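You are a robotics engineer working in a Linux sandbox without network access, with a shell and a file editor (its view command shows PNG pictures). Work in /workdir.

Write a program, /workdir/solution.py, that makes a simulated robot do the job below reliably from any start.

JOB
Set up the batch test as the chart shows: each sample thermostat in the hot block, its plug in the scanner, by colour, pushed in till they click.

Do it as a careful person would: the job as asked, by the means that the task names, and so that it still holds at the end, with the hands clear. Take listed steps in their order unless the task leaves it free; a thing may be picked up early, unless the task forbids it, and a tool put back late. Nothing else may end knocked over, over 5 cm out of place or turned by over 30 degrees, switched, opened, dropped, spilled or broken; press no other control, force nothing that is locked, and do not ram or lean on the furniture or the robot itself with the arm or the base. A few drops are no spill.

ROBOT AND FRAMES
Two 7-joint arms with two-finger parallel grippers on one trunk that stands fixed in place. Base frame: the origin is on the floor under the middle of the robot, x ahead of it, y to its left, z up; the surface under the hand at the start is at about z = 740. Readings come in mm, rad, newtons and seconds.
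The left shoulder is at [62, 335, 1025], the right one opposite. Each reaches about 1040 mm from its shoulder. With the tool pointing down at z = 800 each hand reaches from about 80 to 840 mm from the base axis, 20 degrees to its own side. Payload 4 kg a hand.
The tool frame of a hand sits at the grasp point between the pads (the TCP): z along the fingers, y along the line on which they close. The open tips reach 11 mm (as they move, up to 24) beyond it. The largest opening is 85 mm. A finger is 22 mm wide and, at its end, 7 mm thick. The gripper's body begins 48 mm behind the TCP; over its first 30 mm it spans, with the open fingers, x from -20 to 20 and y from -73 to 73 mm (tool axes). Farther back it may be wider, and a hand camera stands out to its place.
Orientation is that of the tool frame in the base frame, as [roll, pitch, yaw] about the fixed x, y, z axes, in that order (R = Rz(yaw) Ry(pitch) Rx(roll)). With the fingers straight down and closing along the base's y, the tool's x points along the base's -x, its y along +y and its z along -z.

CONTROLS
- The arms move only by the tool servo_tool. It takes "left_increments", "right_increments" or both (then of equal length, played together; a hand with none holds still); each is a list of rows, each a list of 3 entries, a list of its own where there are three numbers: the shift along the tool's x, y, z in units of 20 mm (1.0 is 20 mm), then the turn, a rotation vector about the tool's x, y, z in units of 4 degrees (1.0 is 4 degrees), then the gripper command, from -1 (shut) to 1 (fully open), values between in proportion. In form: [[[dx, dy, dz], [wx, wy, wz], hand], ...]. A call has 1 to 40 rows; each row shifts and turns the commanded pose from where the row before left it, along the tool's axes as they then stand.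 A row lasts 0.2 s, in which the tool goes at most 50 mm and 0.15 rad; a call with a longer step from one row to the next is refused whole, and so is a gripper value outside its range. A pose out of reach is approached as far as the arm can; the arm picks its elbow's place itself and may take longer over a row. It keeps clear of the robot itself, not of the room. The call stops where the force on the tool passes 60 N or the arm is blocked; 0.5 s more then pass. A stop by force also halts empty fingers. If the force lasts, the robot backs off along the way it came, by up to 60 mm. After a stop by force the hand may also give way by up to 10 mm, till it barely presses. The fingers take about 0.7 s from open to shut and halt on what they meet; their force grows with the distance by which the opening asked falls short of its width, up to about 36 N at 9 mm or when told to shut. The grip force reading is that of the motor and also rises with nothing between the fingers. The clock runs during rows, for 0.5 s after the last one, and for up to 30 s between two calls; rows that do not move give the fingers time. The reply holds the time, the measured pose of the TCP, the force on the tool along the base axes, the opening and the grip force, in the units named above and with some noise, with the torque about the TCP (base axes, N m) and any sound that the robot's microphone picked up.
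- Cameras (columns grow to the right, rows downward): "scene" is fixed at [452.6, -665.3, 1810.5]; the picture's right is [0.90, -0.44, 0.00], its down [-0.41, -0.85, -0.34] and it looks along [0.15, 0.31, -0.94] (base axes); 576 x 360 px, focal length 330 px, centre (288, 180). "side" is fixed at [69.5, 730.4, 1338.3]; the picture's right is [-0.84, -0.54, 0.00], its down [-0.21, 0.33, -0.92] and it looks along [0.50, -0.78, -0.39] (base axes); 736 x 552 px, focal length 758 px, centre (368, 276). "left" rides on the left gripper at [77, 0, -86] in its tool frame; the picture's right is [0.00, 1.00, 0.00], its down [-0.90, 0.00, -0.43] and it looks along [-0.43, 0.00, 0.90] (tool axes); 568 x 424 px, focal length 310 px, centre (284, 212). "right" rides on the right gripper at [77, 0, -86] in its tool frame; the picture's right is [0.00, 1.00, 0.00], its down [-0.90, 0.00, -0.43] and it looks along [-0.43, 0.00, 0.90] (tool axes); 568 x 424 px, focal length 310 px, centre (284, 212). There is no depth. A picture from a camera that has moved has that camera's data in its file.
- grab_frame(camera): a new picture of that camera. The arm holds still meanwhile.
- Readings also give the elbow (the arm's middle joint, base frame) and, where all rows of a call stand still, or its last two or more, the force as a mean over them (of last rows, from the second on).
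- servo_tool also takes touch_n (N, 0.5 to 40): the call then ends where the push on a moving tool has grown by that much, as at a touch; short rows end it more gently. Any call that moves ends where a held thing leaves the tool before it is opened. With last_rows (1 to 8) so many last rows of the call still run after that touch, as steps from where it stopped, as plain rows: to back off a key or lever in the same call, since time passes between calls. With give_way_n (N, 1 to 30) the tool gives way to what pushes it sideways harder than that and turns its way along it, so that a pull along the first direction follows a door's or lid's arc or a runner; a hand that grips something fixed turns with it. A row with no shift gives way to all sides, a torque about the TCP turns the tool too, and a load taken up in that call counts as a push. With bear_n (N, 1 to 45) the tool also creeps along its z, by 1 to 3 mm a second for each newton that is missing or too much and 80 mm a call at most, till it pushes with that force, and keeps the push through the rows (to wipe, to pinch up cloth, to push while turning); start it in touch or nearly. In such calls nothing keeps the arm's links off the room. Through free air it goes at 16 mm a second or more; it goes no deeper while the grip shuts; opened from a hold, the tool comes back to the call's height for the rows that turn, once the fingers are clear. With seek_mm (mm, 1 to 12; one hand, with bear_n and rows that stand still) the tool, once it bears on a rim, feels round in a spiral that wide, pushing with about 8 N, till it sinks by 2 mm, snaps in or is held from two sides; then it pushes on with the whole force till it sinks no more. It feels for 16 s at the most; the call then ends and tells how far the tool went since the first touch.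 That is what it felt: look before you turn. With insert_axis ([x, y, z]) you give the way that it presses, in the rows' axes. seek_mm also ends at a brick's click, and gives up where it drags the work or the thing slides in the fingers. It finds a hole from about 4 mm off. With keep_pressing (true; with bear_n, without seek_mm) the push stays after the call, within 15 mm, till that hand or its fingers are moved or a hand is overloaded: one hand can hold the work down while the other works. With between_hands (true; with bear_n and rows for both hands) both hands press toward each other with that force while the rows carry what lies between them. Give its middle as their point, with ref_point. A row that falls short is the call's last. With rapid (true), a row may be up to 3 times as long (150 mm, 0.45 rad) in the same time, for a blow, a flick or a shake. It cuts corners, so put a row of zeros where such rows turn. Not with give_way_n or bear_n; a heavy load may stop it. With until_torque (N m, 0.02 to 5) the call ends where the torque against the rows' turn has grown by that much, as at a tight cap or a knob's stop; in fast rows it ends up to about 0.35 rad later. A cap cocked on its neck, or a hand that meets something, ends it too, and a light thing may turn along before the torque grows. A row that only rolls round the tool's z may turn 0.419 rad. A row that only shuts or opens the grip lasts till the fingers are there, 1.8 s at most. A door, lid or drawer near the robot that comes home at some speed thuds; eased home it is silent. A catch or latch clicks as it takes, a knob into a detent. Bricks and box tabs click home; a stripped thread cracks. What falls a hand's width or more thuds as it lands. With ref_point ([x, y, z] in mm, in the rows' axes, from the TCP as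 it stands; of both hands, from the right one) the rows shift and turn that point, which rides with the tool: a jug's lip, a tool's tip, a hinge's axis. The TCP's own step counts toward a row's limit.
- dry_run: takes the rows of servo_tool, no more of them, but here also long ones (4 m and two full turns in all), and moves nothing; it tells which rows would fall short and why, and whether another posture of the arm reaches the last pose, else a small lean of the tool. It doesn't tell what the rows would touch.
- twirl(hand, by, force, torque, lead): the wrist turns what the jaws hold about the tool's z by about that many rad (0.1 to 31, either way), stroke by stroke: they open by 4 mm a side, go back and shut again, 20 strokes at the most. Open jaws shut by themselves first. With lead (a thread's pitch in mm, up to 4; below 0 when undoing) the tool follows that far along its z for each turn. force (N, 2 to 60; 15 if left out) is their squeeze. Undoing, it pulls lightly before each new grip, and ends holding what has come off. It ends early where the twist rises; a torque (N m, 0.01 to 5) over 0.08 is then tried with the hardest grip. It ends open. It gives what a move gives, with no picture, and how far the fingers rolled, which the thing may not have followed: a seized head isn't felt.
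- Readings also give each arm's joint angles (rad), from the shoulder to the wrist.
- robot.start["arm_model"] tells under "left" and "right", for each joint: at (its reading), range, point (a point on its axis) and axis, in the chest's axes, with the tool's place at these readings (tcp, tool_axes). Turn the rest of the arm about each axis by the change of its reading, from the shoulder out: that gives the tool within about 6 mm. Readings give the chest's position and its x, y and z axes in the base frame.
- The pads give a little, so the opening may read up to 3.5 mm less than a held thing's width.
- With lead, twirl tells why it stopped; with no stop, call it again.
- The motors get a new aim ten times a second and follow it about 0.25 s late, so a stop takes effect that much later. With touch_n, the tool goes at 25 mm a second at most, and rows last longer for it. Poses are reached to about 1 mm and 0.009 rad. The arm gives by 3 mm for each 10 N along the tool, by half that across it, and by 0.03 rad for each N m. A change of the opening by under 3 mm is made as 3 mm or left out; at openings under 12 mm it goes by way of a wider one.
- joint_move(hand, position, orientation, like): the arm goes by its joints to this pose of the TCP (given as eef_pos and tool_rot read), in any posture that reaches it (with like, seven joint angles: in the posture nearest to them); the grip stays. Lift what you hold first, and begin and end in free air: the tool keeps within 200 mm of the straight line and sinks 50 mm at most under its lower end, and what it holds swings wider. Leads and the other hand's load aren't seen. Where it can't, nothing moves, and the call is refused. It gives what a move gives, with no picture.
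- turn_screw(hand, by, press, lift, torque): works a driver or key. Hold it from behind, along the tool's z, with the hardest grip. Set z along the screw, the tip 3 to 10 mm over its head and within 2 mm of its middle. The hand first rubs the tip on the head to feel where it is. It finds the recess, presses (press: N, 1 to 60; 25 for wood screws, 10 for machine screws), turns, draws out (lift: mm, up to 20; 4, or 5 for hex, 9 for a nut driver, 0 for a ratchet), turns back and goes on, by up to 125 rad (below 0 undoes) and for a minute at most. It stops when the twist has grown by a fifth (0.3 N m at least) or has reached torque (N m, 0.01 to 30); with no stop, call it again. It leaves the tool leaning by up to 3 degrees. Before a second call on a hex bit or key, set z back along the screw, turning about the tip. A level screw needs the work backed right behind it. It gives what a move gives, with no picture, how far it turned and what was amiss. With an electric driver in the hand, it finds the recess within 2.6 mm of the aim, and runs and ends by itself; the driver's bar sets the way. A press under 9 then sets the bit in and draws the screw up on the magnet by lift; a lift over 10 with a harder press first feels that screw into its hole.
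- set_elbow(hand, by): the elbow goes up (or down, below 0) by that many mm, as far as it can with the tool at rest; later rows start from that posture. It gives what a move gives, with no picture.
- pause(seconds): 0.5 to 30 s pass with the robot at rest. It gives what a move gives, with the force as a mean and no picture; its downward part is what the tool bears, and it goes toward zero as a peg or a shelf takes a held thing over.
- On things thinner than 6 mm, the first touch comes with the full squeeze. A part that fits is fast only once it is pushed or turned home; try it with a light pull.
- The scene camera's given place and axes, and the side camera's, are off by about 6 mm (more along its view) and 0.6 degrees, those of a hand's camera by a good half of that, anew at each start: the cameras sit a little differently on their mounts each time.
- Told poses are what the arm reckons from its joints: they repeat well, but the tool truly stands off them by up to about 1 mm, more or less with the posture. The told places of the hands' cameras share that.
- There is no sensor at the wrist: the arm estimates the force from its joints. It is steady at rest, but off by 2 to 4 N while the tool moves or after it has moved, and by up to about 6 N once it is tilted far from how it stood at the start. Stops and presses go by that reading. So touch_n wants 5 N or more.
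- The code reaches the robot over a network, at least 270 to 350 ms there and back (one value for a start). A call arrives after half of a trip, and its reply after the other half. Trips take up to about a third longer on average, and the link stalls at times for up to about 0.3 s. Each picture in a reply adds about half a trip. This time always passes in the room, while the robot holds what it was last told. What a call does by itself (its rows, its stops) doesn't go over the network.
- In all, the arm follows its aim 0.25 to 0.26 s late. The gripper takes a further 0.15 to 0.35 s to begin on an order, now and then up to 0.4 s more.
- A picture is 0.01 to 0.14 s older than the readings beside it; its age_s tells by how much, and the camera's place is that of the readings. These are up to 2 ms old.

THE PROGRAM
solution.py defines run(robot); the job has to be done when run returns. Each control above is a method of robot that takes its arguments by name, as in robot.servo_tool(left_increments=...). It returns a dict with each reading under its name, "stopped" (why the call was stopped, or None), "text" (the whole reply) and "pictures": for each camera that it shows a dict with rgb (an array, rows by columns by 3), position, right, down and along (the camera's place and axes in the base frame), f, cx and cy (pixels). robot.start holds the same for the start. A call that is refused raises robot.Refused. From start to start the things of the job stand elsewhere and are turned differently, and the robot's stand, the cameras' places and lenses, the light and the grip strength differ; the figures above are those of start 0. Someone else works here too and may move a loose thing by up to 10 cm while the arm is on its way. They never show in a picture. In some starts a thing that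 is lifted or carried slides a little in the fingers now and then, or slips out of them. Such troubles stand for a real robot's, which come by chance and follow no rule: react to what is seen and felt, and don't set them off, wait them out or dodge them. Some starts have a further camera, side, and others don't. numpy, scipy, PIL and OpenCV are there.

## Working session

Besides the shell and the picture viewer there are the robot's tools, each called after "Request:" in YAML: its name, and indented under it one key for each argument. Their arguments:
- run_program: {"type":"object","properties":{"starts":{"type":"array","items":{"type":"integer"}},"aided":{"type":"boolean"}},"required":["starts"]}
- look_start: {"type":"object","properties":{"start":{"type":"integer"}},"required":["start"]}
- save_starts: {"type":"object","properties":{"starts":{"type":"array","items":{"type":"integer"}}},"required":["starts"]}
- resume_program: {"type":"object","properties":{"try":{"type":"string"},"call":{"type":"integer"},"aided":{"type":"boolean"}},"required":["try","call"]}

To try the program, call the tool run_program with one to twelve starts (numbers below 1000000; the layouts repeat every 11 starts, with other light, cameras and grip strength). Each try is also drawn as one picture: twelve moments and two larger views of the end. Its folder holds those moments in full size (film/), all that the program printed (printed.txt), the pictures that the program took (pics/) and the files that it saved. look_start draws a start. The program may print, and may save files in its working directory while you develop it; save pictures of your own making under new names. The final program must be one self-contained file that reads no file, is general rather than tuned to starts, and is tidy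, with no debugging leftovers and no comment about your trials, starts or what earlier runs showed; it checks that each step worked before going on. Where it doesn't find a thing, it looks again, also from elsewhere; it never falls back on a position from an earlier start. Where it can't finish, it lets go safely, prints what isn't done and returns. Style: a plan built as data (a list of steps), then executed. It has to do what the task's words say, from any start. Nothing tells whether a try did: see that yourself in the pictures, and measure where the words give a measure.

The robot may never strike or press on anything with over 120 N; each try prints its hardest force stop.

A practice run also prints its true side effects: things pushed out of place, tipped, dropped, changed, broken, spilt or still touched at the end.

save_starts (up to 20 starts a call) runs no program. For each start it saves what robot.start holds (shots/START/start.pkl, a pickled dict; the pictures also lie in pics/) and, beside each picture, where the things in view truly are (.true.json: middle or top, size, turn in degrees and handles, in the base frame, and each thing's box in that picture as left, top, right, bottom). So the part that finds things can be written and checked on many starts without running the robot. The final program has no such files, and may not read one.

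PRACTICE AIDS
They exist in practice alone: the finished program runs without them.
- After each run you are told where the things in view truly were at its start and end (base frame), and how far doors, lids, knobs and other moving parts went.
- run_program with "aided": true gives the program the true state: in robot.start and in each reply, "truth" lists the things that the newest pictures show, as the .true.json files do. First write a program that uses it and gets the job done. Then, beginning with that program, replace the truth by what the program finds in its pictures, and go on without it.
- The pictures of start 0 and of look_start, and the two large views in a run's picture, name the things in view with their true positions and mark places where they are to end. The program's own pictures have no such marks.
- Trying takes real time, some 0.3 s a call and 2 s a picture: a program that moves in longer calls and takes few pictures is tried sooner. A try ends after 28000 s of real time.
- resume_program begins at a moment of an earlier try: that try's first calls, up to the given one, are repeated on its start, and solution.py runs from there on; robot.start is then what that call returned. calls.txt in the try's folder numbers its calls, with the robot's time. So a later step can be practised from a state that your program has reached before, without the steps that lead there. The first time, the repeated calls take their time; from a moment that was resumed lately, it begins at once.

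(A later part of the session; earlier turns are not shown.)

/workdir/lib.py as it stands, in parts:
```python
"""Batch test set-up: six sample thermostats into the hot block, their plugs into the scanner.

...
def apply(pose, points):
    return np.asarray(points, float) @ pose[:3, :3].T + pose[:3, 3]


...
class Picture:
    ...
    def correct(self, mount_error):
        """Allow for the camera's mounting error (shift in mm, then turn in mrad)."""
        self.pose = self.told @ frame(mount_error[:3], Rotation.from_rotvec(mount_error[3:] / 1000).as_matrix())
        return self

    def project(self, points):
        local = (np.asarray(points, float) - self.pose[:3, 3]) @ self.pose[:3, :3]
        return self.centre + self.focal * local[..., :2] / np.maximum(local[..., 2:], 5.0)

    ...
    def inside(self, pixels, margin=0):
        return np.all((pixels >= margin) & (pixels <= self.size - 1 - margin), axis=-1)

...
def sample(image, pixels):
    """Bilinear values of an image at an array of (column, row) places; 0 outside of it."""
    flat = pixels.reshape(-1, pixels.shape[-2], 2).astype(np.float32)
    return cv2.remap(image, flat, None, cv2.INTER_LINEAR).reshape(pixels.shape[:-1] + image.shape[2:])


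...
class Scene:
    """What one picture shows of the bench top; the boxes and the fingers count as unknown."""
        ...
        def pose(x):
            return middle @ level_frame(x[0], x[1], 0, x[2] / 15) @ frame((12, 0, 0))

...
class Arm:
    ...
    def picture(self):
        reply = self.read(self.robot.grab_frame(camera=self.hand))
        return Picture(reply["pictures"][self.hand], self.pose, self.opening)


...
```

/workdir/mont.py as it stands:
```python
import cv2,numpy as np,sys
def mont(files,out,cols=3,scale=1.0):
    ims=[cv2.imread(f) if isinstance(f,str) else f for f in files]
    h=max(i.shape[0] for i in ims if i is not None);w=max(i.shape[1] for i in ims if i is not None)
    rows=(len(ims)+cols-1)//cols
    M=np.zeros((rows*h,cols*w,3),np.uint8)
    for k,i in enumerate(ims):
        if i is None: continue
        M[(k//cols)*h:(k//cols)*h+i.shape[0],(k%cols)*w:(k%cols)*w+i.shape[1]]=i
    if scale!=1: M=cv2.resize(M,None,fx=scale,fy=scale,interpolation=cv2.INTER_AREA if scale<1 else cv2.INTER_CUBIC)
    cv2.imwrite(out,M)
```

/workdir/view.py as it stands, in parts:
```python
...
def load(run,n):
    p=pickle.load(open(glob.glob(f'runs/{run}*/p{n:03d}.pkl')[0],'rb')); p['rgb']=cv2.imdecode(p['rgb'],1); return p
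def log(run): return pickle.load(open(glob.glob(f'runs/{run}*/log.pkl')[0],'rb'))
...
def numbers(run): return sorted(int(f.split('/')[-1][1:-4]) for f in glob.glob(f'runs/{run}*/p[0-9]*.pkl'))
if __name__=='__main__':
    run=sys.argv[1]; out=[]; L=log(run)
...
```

View /workdir/v/b.png

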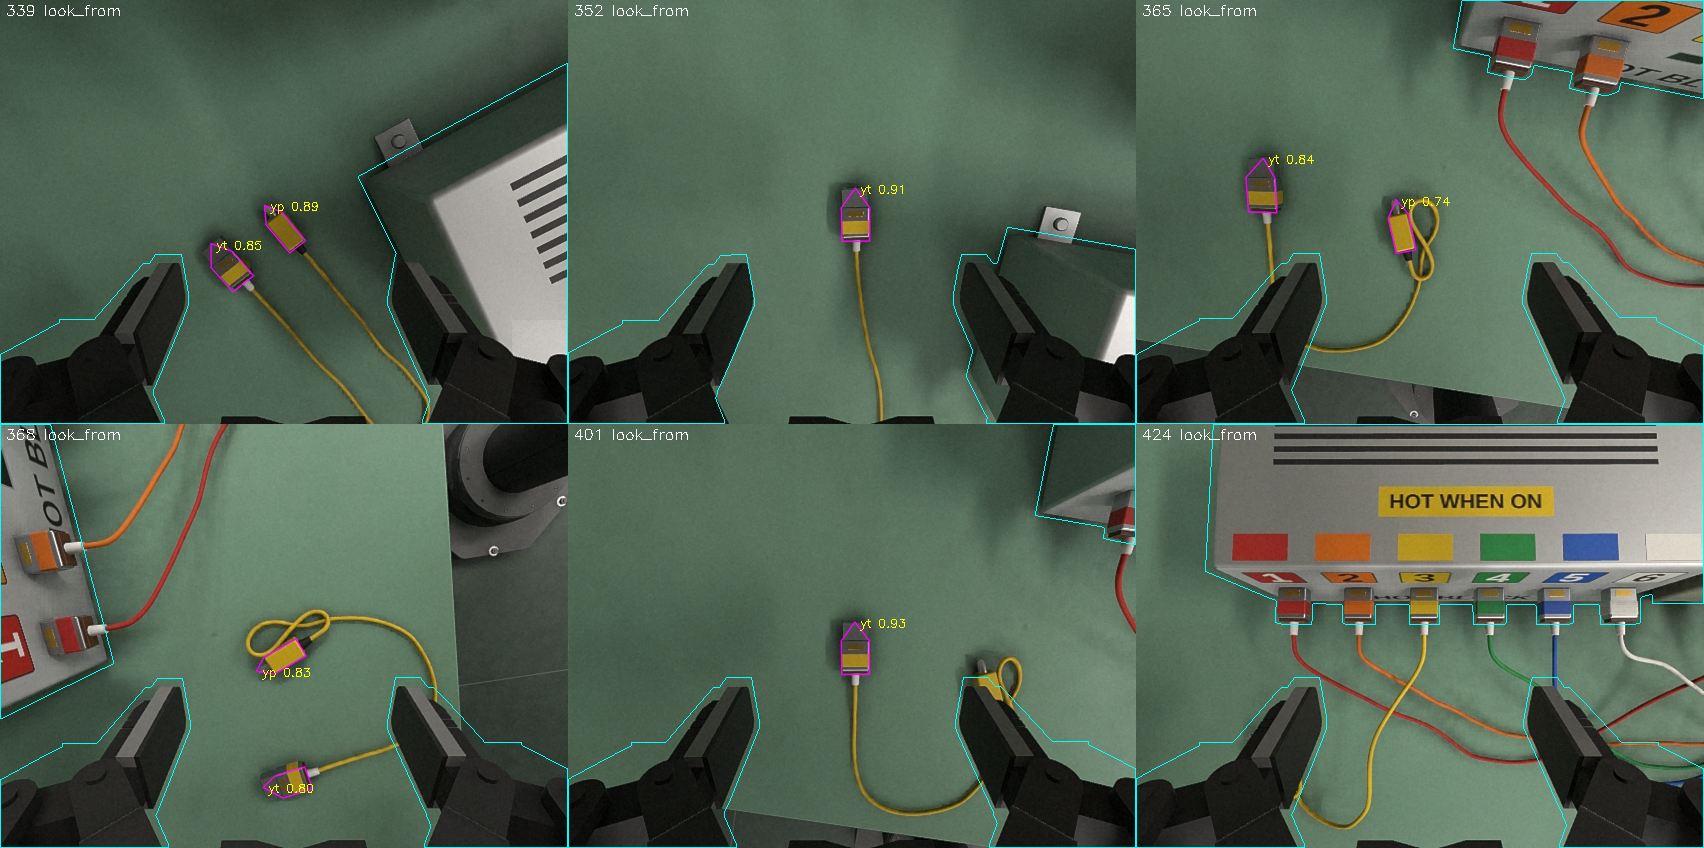

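View /workdir/v/c.png

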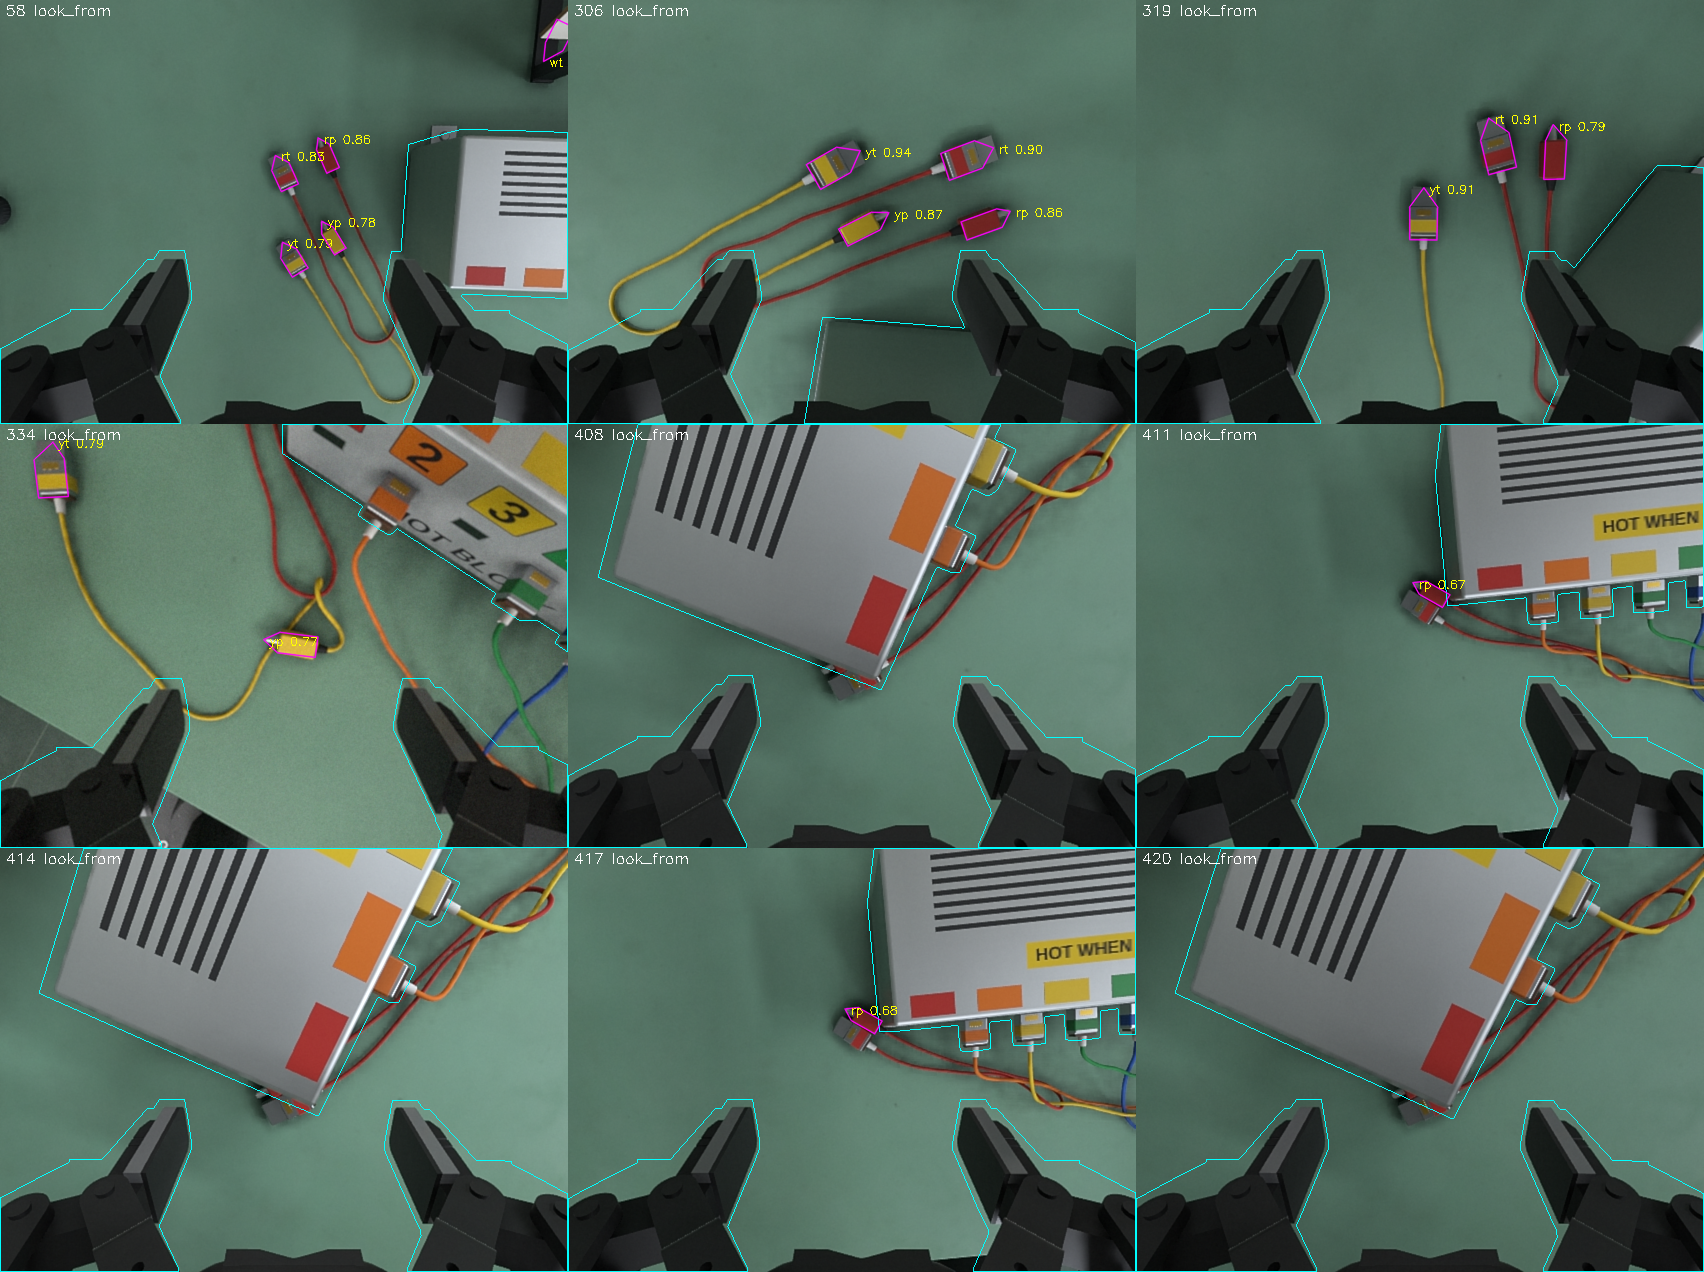

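View /workdir/v/d.png

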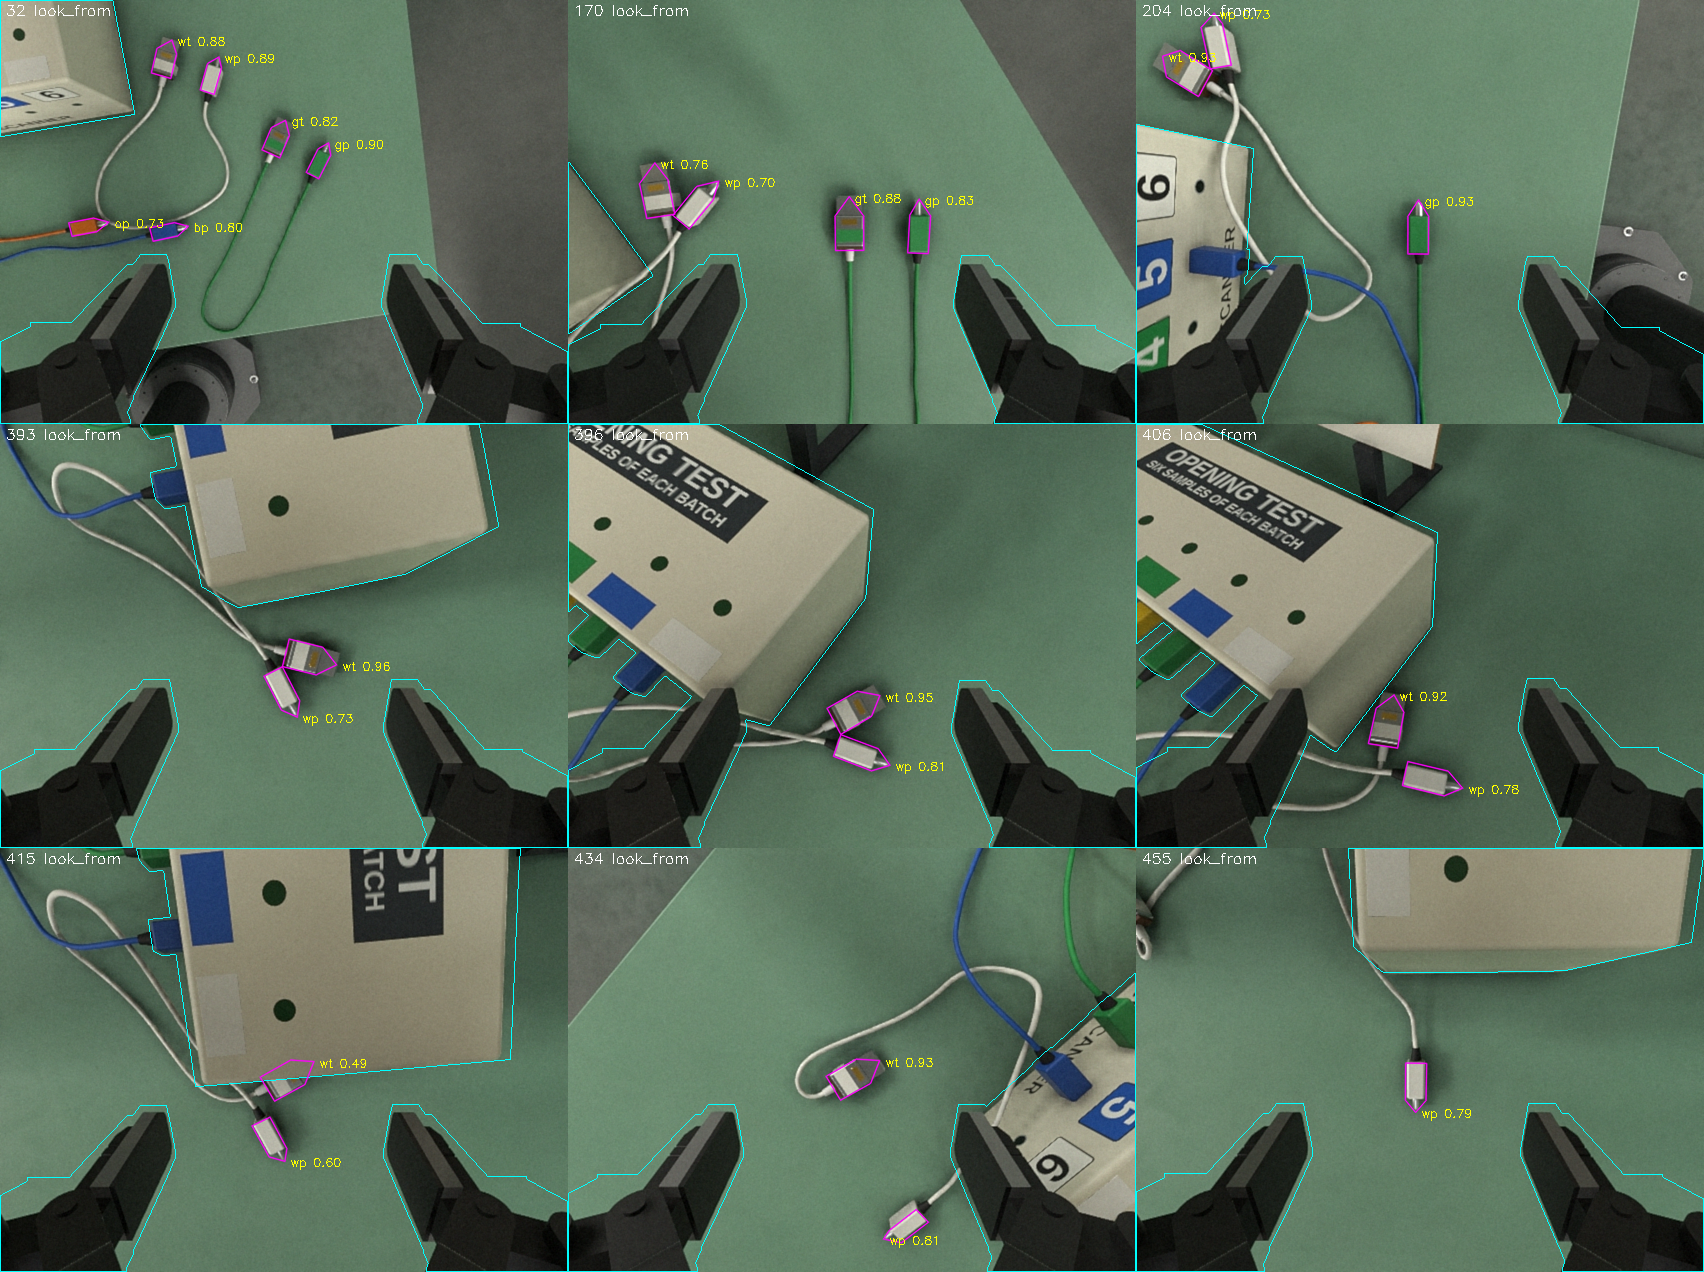

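```bash
cd /workdir && cat > planview.py <<'EOF'
"""planview.py RUN [first last] : plan mosaic of logged pictures"""
from lib import *
import view,sys
from mont import mont
def mosaic(run,ns,cell=1.0):
    L=view.log(run)
    G=np.dstack(np.meshgrid(np.arange(200,-260,-cell),np.arange(460,-700,-cell),[0.0],indexing='ij'))
    out=np.zeros(G.shape,np.float32); best=np.full(G.shape[:2],1e9)
    pan=view.load(run,view.numbers(run)[-1])['job']
    for n in ns:
        pic,p=view.picture(run,n,L); pic.correct(pan['mounts'][p['hand']])
        sc=Scene(pic,pan['panels'])
        W=apply(pan['panels']['thermostat'],G+(0,0,2)); px=pic.project(W)
        d=np.linalg.norm(W-pic.pose[:3,3],axis=2); d=d*d/(pic.pose[2,3]-740)
        ok=pic.inside(px,2)&(sample(sc.hidden.astype(np.float32),px)<.1)&(d<best)
        out[ok]=sample(pic.rgb,px)[ok]; best[ok]=d[ok]
    return np.ascontiguousarray(out[...,::-1].astype(np.uint8))
if __name__=='__main__':
    ims=[]
    for run in sys.argv[1:]:
        ns=[n for n in view.numbers(run) if 'survey' in view.load(run,n)['names'] and n<70]
        im=mosaic(run,ns,1.3); cv2.putText(im,run,(400,20),0,.6,(255,255,255)); ims.append(im)
    mont(ims,'v/a.png',2)
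EOF
python3 planview.py 007_start0 008_start12 008_start13 008_start16 008_start17 007_start7 008_start20 008_start21
```

```text
(no output)
```

View /workdir/v/a.png

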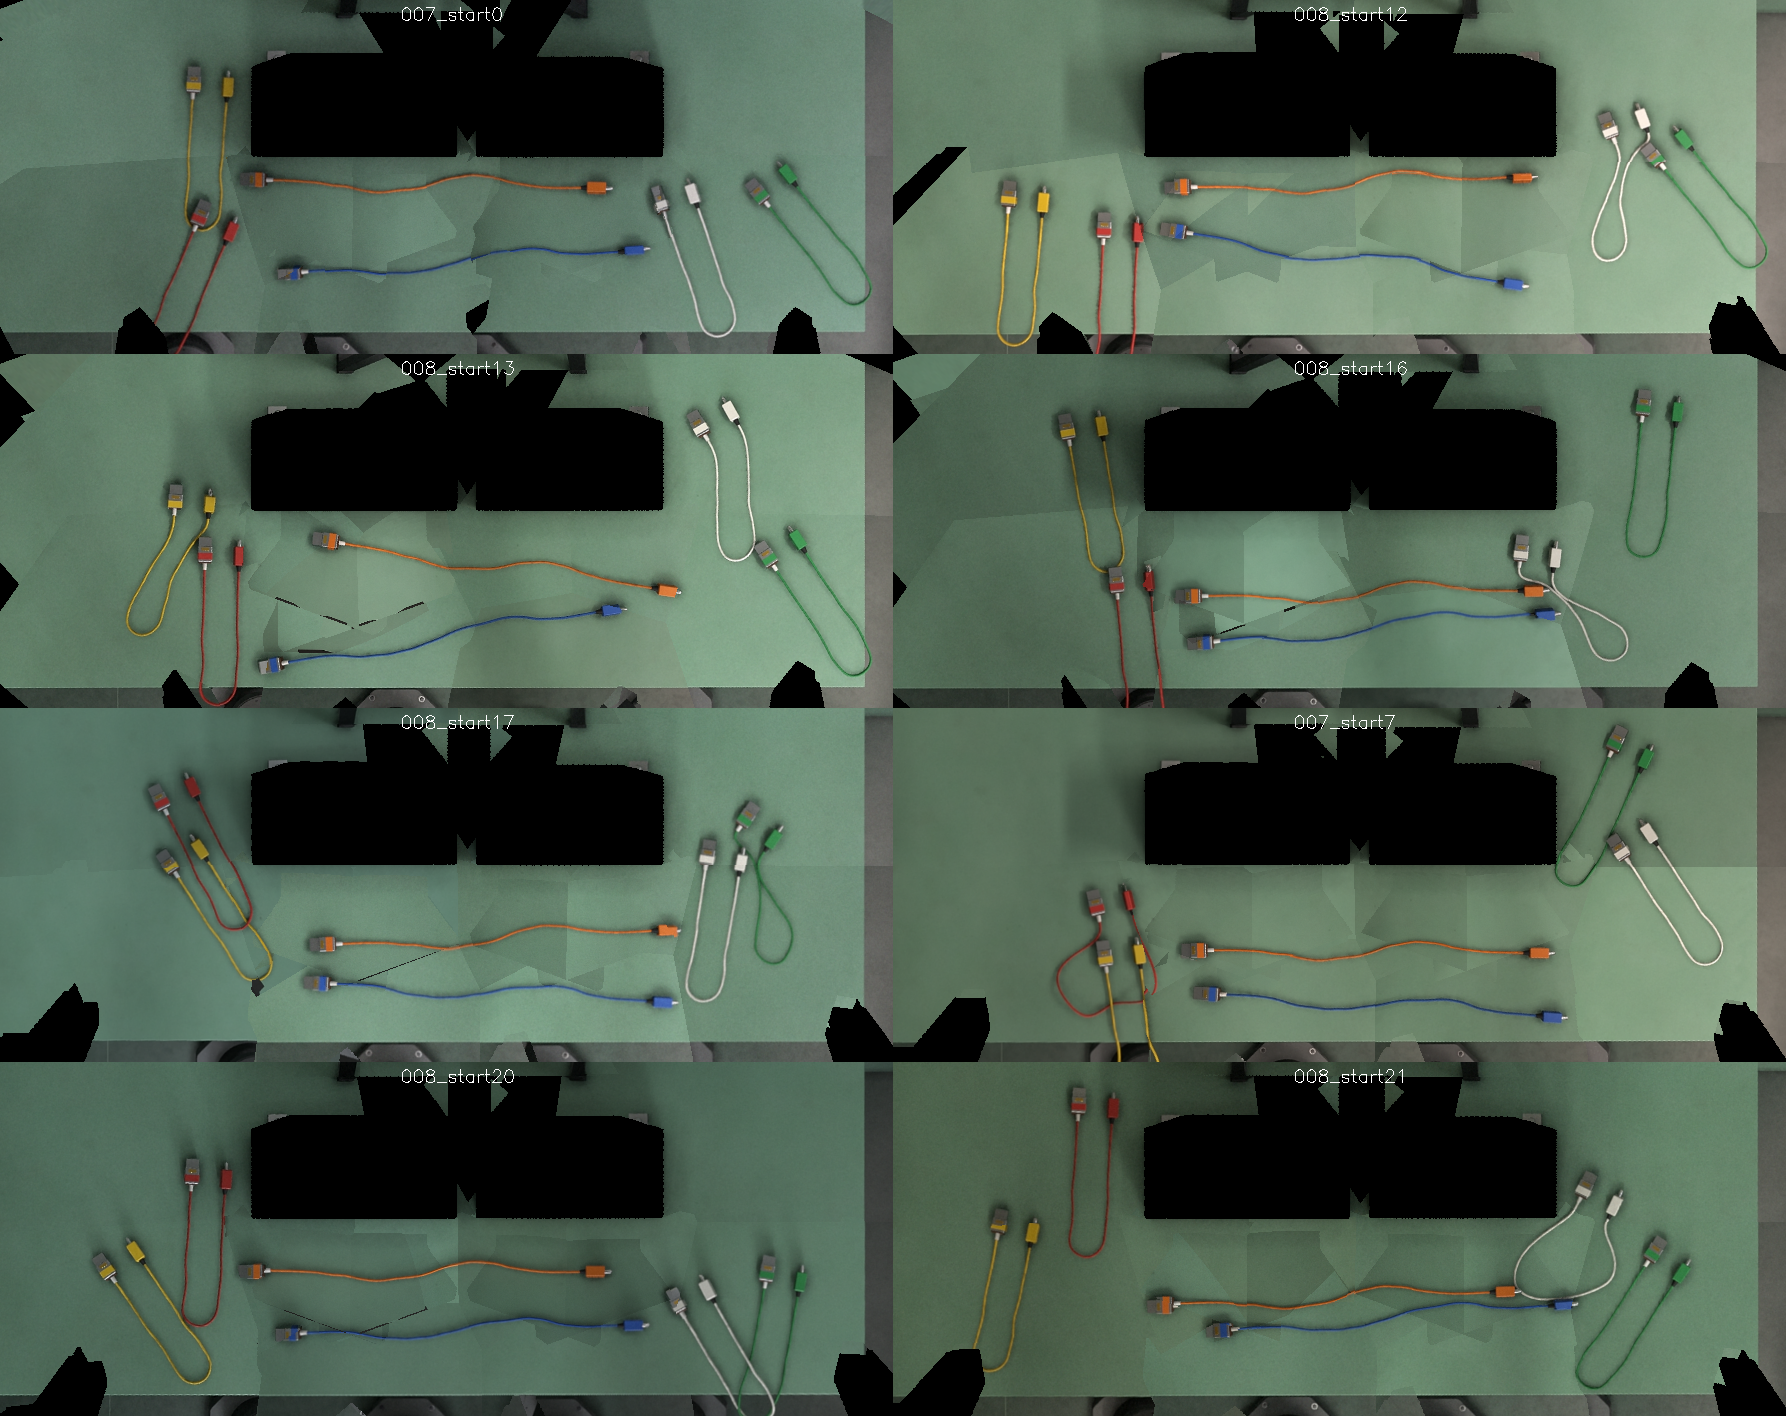

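```bash
cd /workdir && python3 -c "
import view
for r in ['008_start21','008_start13','008_start12','008_start20']: print(r,[(n,view.load(r,n)['names'][1][:6]) for n in view.numbers(r) if n>100])
"; python3 view.py 008_start21 142 145 152 154 167 --raw; cp v/a.png v/b.png; python3 view.py 008_start13 345 368 371 374 397 460 --raw; cp v/a.png v/c.png
```

```text
008_start21 [(108, 'look_f'), (111, 'look_f'), (114, 'look_f'), (121, 'carry'), (123, 'push_h'), (137, 'look_f'), (142, 'look_f'), (145, 'look_f'), (152, 'carry'), (154, 'push_h'), (167, 'look_f'), (170, 'look_f'), (177, 'carry'), (179, 'push_h'), (195, 'look_f'), (198, 'look_f'), (201, 'look_f'), (204, 'look_f'), (211, 'carry'), (213, 'push_h'), (225, 'look_f'), (230, 'look_f'), (233, 'look_f'), (240, 'carry'), (246, 'look_f'), (253, 'carry'), (259, 'look_f'), (262, 'look_f'), (269, 'carry'), (271, 'push_h'), (282, 'look_f'), (285, 'look_f'), (288, 'look_f'), (291, 'look_f'), (298, 'carry'), (300, 'push_h'), (314, 'look_f'), (317, 'look_f'), (324, 'carry'), (330, 'look_f'), (337, 'carry'), (340, 'push_h'), (352, 'look_f'), (355, 'look_f'), (358, 'look_f'), (361, 'look_f'), (364, 'look_f'), (371, 'carry'), (373, 'push_h'), (386, 'look_f'), (393, 'look_f'), (396, 'look_f'), (406, 'look_f'), (409, 'look_f'), (412, 'look_f'), (415, 'look_f'), (422, 'carry'), (428, 'look_f'), (431, 'look_f'), (434, 'look_f'), (441, 'carry'), (447, 'look_f'), (450, 'look_f'), (455, 'look_f'), (460, 'look_f'), (465, 'look_f'), (470, 'look_f'), (473, 'look_f'), (476, 'look_f'), (481, 'look_f'), (486, 'look_f'), (491, 'look_f'), (496, 'look_f'), (501, 'look_f'), (506, 'look_f'), (509, 'look_f'), (512, 'look_f'), (515, 'look_f'), (520, 'look_f')]
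008_start13 [(102, 'look_f'), (109, 'carry'), (115, 'look_f'), (118, 'look_f'), (125, 'carry'), (127, 'push_h'), (142, 'look_f'), (145, 'look_f'), (148, 'look_f'), (155, 'carry'), (157, 'push_h'), (168, 'look_f'), (171, 'look_f'), (178, 'carry'), (184, 'look_f'), (191, 'carry'), (193, 'push_h'), (206, 'look_f'), (209, 'look_f'), (212, 'look_f'), (217, 'look_f'), (222, 'look_f'), (229, 'carry'), (237, 'look_f'), (244, 'carry'), (250, 'look_f'), (257, 'carry'), (259, 'push_h'), (273, 'push_h'), (280, 'look_f'), (287, 'carry'), (293, 'look_f'), (300, 'carry'), (302, 'push_h'), (315, 'look_f'), (318, 'look_f'), (321, 'look_f'), (328, 'carry'), (330, 'push_h'), (342, 'look_f'), (345, 'look_f'), (352, 'carry'), (354, 'push_h'), (368, 'look_f'), (371, 'look_f'), (374, 'look_f'), (381, 'carry'), (383, 'push_h'), (397, 'look_f'), (400, 'look_f'), (407, 'carry'), (413, 'look_f'), (420, 'carry'), (422, 'push_h'), (435, 'look_f'), (438, 'look_f'), (445, 'carry'), (447, 'push_h'), (460, 'look_f')]
008_start12 [(110, 'look_f'), (115, 'look_f'), (122, 'carry'), (124, 'push_h'), (136, 'look_f'), (141, 'look_f'), (148, 'carry'), (150, 'push_h'), (162, 'look_f'), (165, 'look_f'), (172, 'carry'), (180, 'look_f'), (183, 'look_f'), (190, 'carry'), (198, 'look_f'), (201, 'look_f'), (208, 'carry'), (218, 'look_f'), (225, 'carry'), (231, 'look_f'), (238, 'carry'), (240, 'push_h'), (253, 'look_f'), (256, 'look_f'), (259, 'look_f'), (266, 'carry'), (268, 'push_h'), (281, 'look_f'), (286, 'look_f'), (293, 'carry'), (296, 'push_h'), (309, 'look_f'), (312, 'look_f'), (315, 'look_f'), (318, 'look_f'), (325, 'carry'), (327, 'push_h'), (340, 'look_f'), (345, 'look_f'), (352, 'carry'), (354, 'push_h'), (367, 'look_f'), (370, 'look_f'), (373, 'look_f'), (380, 'carry'), (382, 'push_h'), (394, 'look_f'), (397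, 'look_f'), (400, 'look_f'), (407, 'carry'), (413, 'look_f'), (416, 'look_f'), (419, 'look_f'), (422, 'look_f'), (425, 'look_f'), (428, 'look_f')]
008_start20 [(110, 'look_f'), (115, 'look_f'), (122, 'carry'), (124, 'push_h'), (135, 'look_f'), (140, 'look_f'), (147, 'carry'), (149, 'push_h'), (162, 'look_f'), (165, 'look_f'), (172, 'carry'), (174, 'push_h'), (187, 'look_f'), (190, 'look_f'), (193, 'look_f'), (200, 'carry'), (202, 'push_h'), (215, 'look_f'), (218, 'look_f'), (225, 'carry'), (227, 'push_h'), (240, 'look_f'), (243, 'look_f'), (250, 'carry'), (252, 'push_h'), (264, 'look_f'), (269, 'look_f'), (276, 'carry'), (282, 'look_f'), (289, 'carry'), (295, 'look_f'), (298, 'look_f'), (305, 'carry'), (307, 'push_h'), (319, 'look_f'), (322, 'look_f'), (325, 'look_f'), (328, 'look_f'), (331, 'look_f'), (334, 'look_f'), (337, 'look_f'), (340, 'look_f'), (347, 'carry'), (349, 'push_h'), (360, 'look_f'), (363, 'look_f'), (366, 'look_f'), (369, 'look_f'), (376, 'carry'), (378, 'push_h'), (391, 'look_f'), (394, 'look_f'), (401, 'carry'), (403, 'push_h'), (416, 'look_f')]
```

View /workdir/v/b.png

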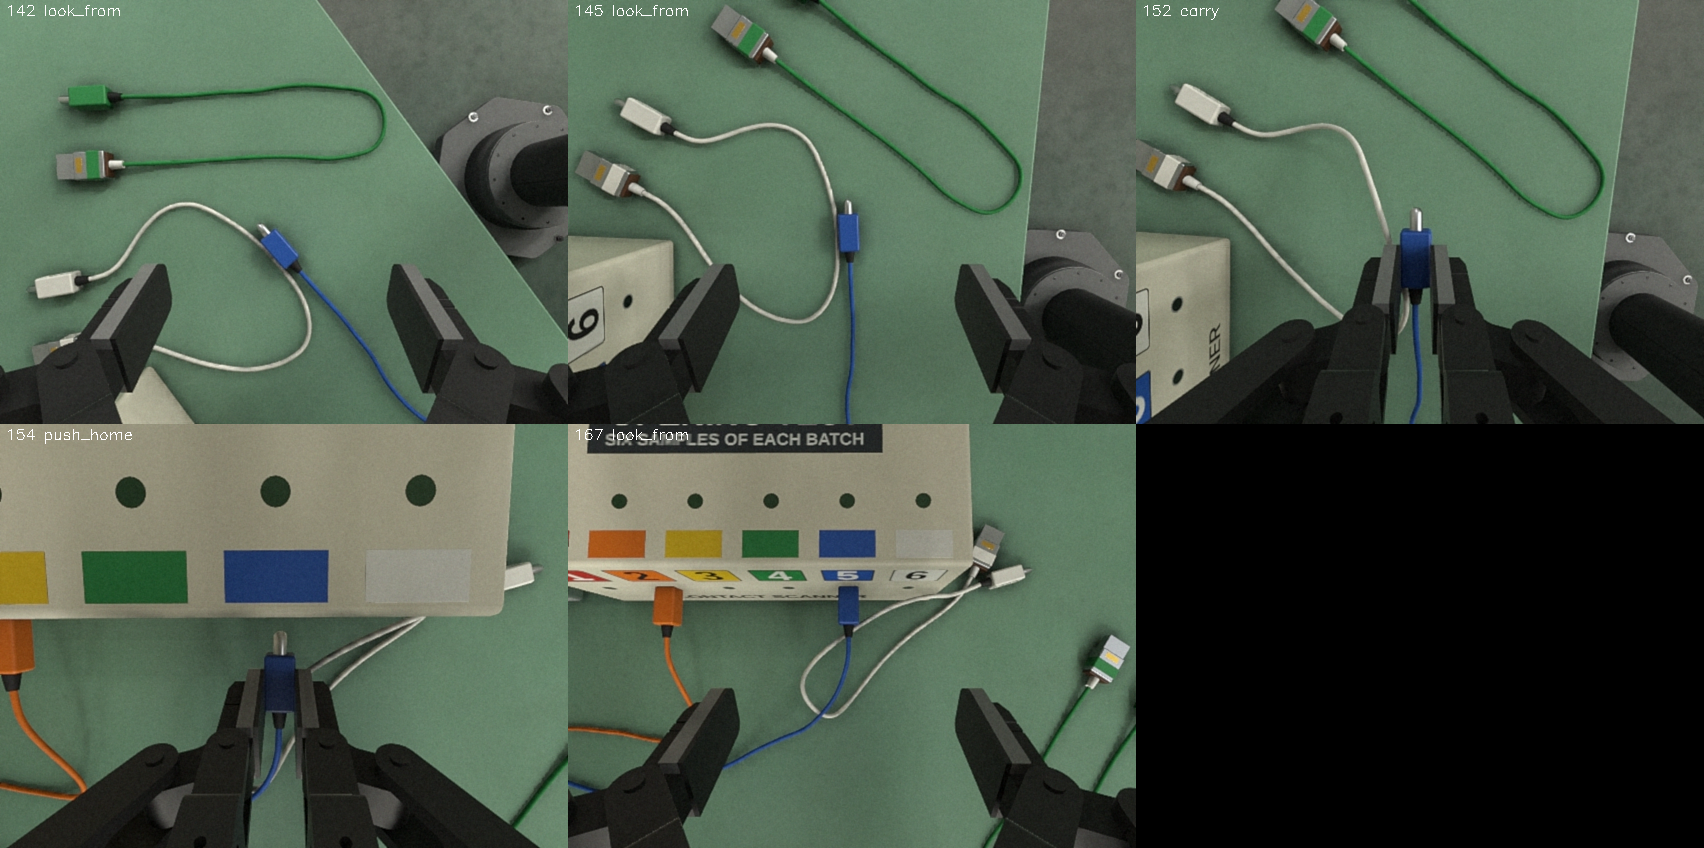

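View /workdir/v/c.png

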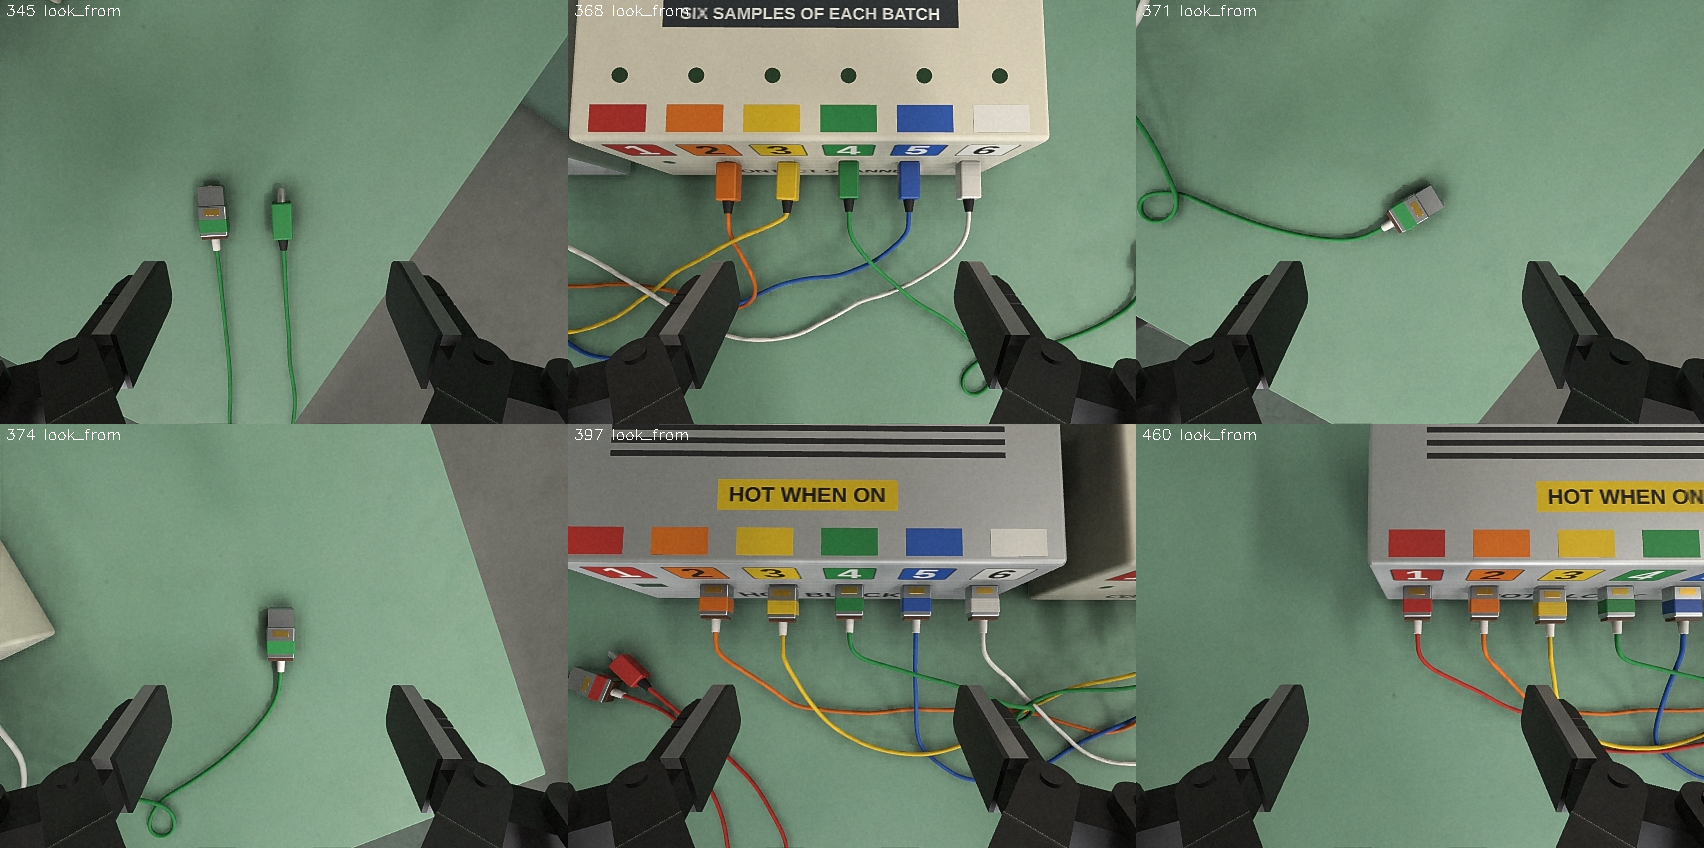

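```bash
cd /workdir && grep -A22 "^   .259 picture" runs/008_start13/printed.txt | cut -c1-140; python3 - <<'EOF'
import view,numpy as np
L=view.log('008_start12')
for e in L[207:218]:
    r=e[4]; print(e[0],e[1],e[2][-3:],len(e[3].get('right_increments',[])),r.get('right_eef_pos'),r.get('right_tool_rot'),r.get('right_joint angles'),r.get('stopped'),r.get('right_wrist_force'))
print([k for k in L[208][4]])
EOF
grep -n "^21[0-6]\|^ *21[0-6]" runs/008_start12/calls.txt | cut -c1-400; python3 view.py 008_start13 250 257 259 273 --raw
```

```text
   .259 picture right plug_in/push_home/picture None
   push [-10.1  -0.1  -0.4] [-4.4 -1.1  0.4] 18.1 False
   push [-8.3 -0.  -0.3] [-5.8 -1.6  1. ] 18.1 False
   push [-5.8 -0.  -0.4] [-5.9 -0.8  1. ] 18.1 False
   push [-5.2 -0.  -0.3] [-10.7  -1.8   3.3] 18.1 False
   push [-4.1  0.1 -0.6] [-14.7  -1.8   3.4] 18.1 False
   push [-3.9  0.1 -0.7] [-18.1  -3.1   3. ] 18.1 False
   push [-3.5 -0.  -1.4] [-21.1  -3.5   4.3] 18.1 False
   push [-1.7 -0.1 -1.6] [-23.9  -3.4   3.3] 18.1 False
   push [-0.4 -0.2 -1.8] [-26.4  -4.3   3.2] 18.1 False
   push [ 0.7 -0.2 -2. ] [-28.8  -3.6   3.2] 18.1 False
   push [ 4.1 -0.2 -2. ] [-27.8  -3.2   2.9] 18.1 False
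   .273 picture right plug_in/push_home/picture None
TROUBLE ('yellow', 'thermostat') it did not click
order [('wt', 469), ('yt', 120), ('gt', 639), ('rp', 680), ('gp', 2661), ('wp', 2682), ('rt', 3143)]
   .276 dry_run fly right hand would fall short: row 5, 6 (row 5: joint 7 at its end (1 is at the shoulder); short by 68.0 mm and 0.0 rad; a
   .278 joint_move right plug_in/line_up/look_from/travel/fly/swing_to 454.4 [237.4, -786.6, 889.7] 85.3 [-1.695, 0.571, -0.522, 1.759, 0.08
   .280 picture right plug_in/line_up/look_from/picture None
('white', 'thermostat') move right ('white', 'plug') aside [ 135.35 -483.87    5.5     0.52] tilt 15 swing 0 opening 27 [-100.   -503.87    
   .285 servo_tool right plug_in/pick_up/set_opening/move 464.5 [320.6, -870.0, 767.9] 13.2 [0.9, 1.1, 0.8] None None
   .287 picture right plug_in/carry/picture None
   .293 picture right plug_in/line_up/look_from/picture None
('white', 'thermostat') move right ('white', 'thermostat') home [ 113.8  -445.64    5.      0.52] tilt 15 swing 0 opening 32 [ -19. -105.   
208 grab_frame ['plug_in', 'carry', 'picture'] 0 None None None None None
209 servo_tool ['plug_in', 'carry', 'move'] 7 [595.7, 93.1, 773.7] [-3.14, -0.454, -0.042] [1.066, 1.018, 0.489, 1.323, -0.117, 0.56, -0.808] None [8.9, -2.5, 3.2]
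210 servo_tool ['let_go', 'set_opening', 'move'] 1 [598.4, 91.6, 775.0] [3.141, -0.463, -0.044] [1.07, 1.019, 0.497, 1.325, -0.113, 0.555, -0.813] None [2.4, -0.9, 1.2]
211 servo_tool ['plug_in', 'let_go', 'move'] 4 [589.1, 90.6, 821.1] [-3.14, -0.454, -0.049] [1.086, 0.935, 0.508, 1.332, -0.098, 0.635, -0.81] None [19.0, -1.8, -4.5]
212 dry_run ['travel', 'fly', 'can_follow'] 1 None None None None None
213 servo_tool ['travel', 'fly', 'move'] 3 [599.3, 76.1, 832.3] [3.112, -0.365, 0.27] [0.883, 0.866, 0.293, 1.323, -0.061, 0.654, -0.419] None [38.0, -6.3, -14.7]
214 dry_run ['travel', 'fly', 'can_follow'] 6 None None None None None
215 servo_tool ['travel', 'fly', 'move'] 19 [599.4, -242.3, 834.1] [3.102, -0.321, -1.389] [0.724, 0.925, 0.759, 1.382, -0.3, 1.063, -1.431] None [0.3, 0.7, 1.2]
216 dry_run ['travel', 'fly', 'can_follow'] 6 None None None None None
217 servo_tool ['travel', 'fly', 'move'] 18 [763.5, -462.8, 836.9] [3.14, -0.262, 0.185] [-0.209, 0.988, 0.058, 0.976, -0.188, 0.946, 0.515] None [1.8, 0.2, 1.2]
218 grab_frame ['line_up', 'look_from', 'picture'] 0 None None None None None
['stopped', 'time', 'left_eef_pos', 'left_tool_rot', 'left_wrist_force', 'left_wrist_torque', 'left_opening', 'left_grasp_force', 'left_joint angles', 'left_elbow', 'right_eef_pos', 'right_tool_rot', 'right_wrist_force', 'right_wrist_torque', 'right_opening', 'right_grasp_force', 'right_joint angles', 'right_elbow', "right joints allow a turn about the tool's z of", 'chest position', 'chest axes', 'truth']
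210:210 341.9 s servo_tool
211:211 343.6 s servo_tool
212:212 343.9 s dry_run
213:213 345.9 s servo_tool
214:214 346.4 s dry_run
215:215 351.0 s servo_tool
216:216 352.3 s dry_run
```

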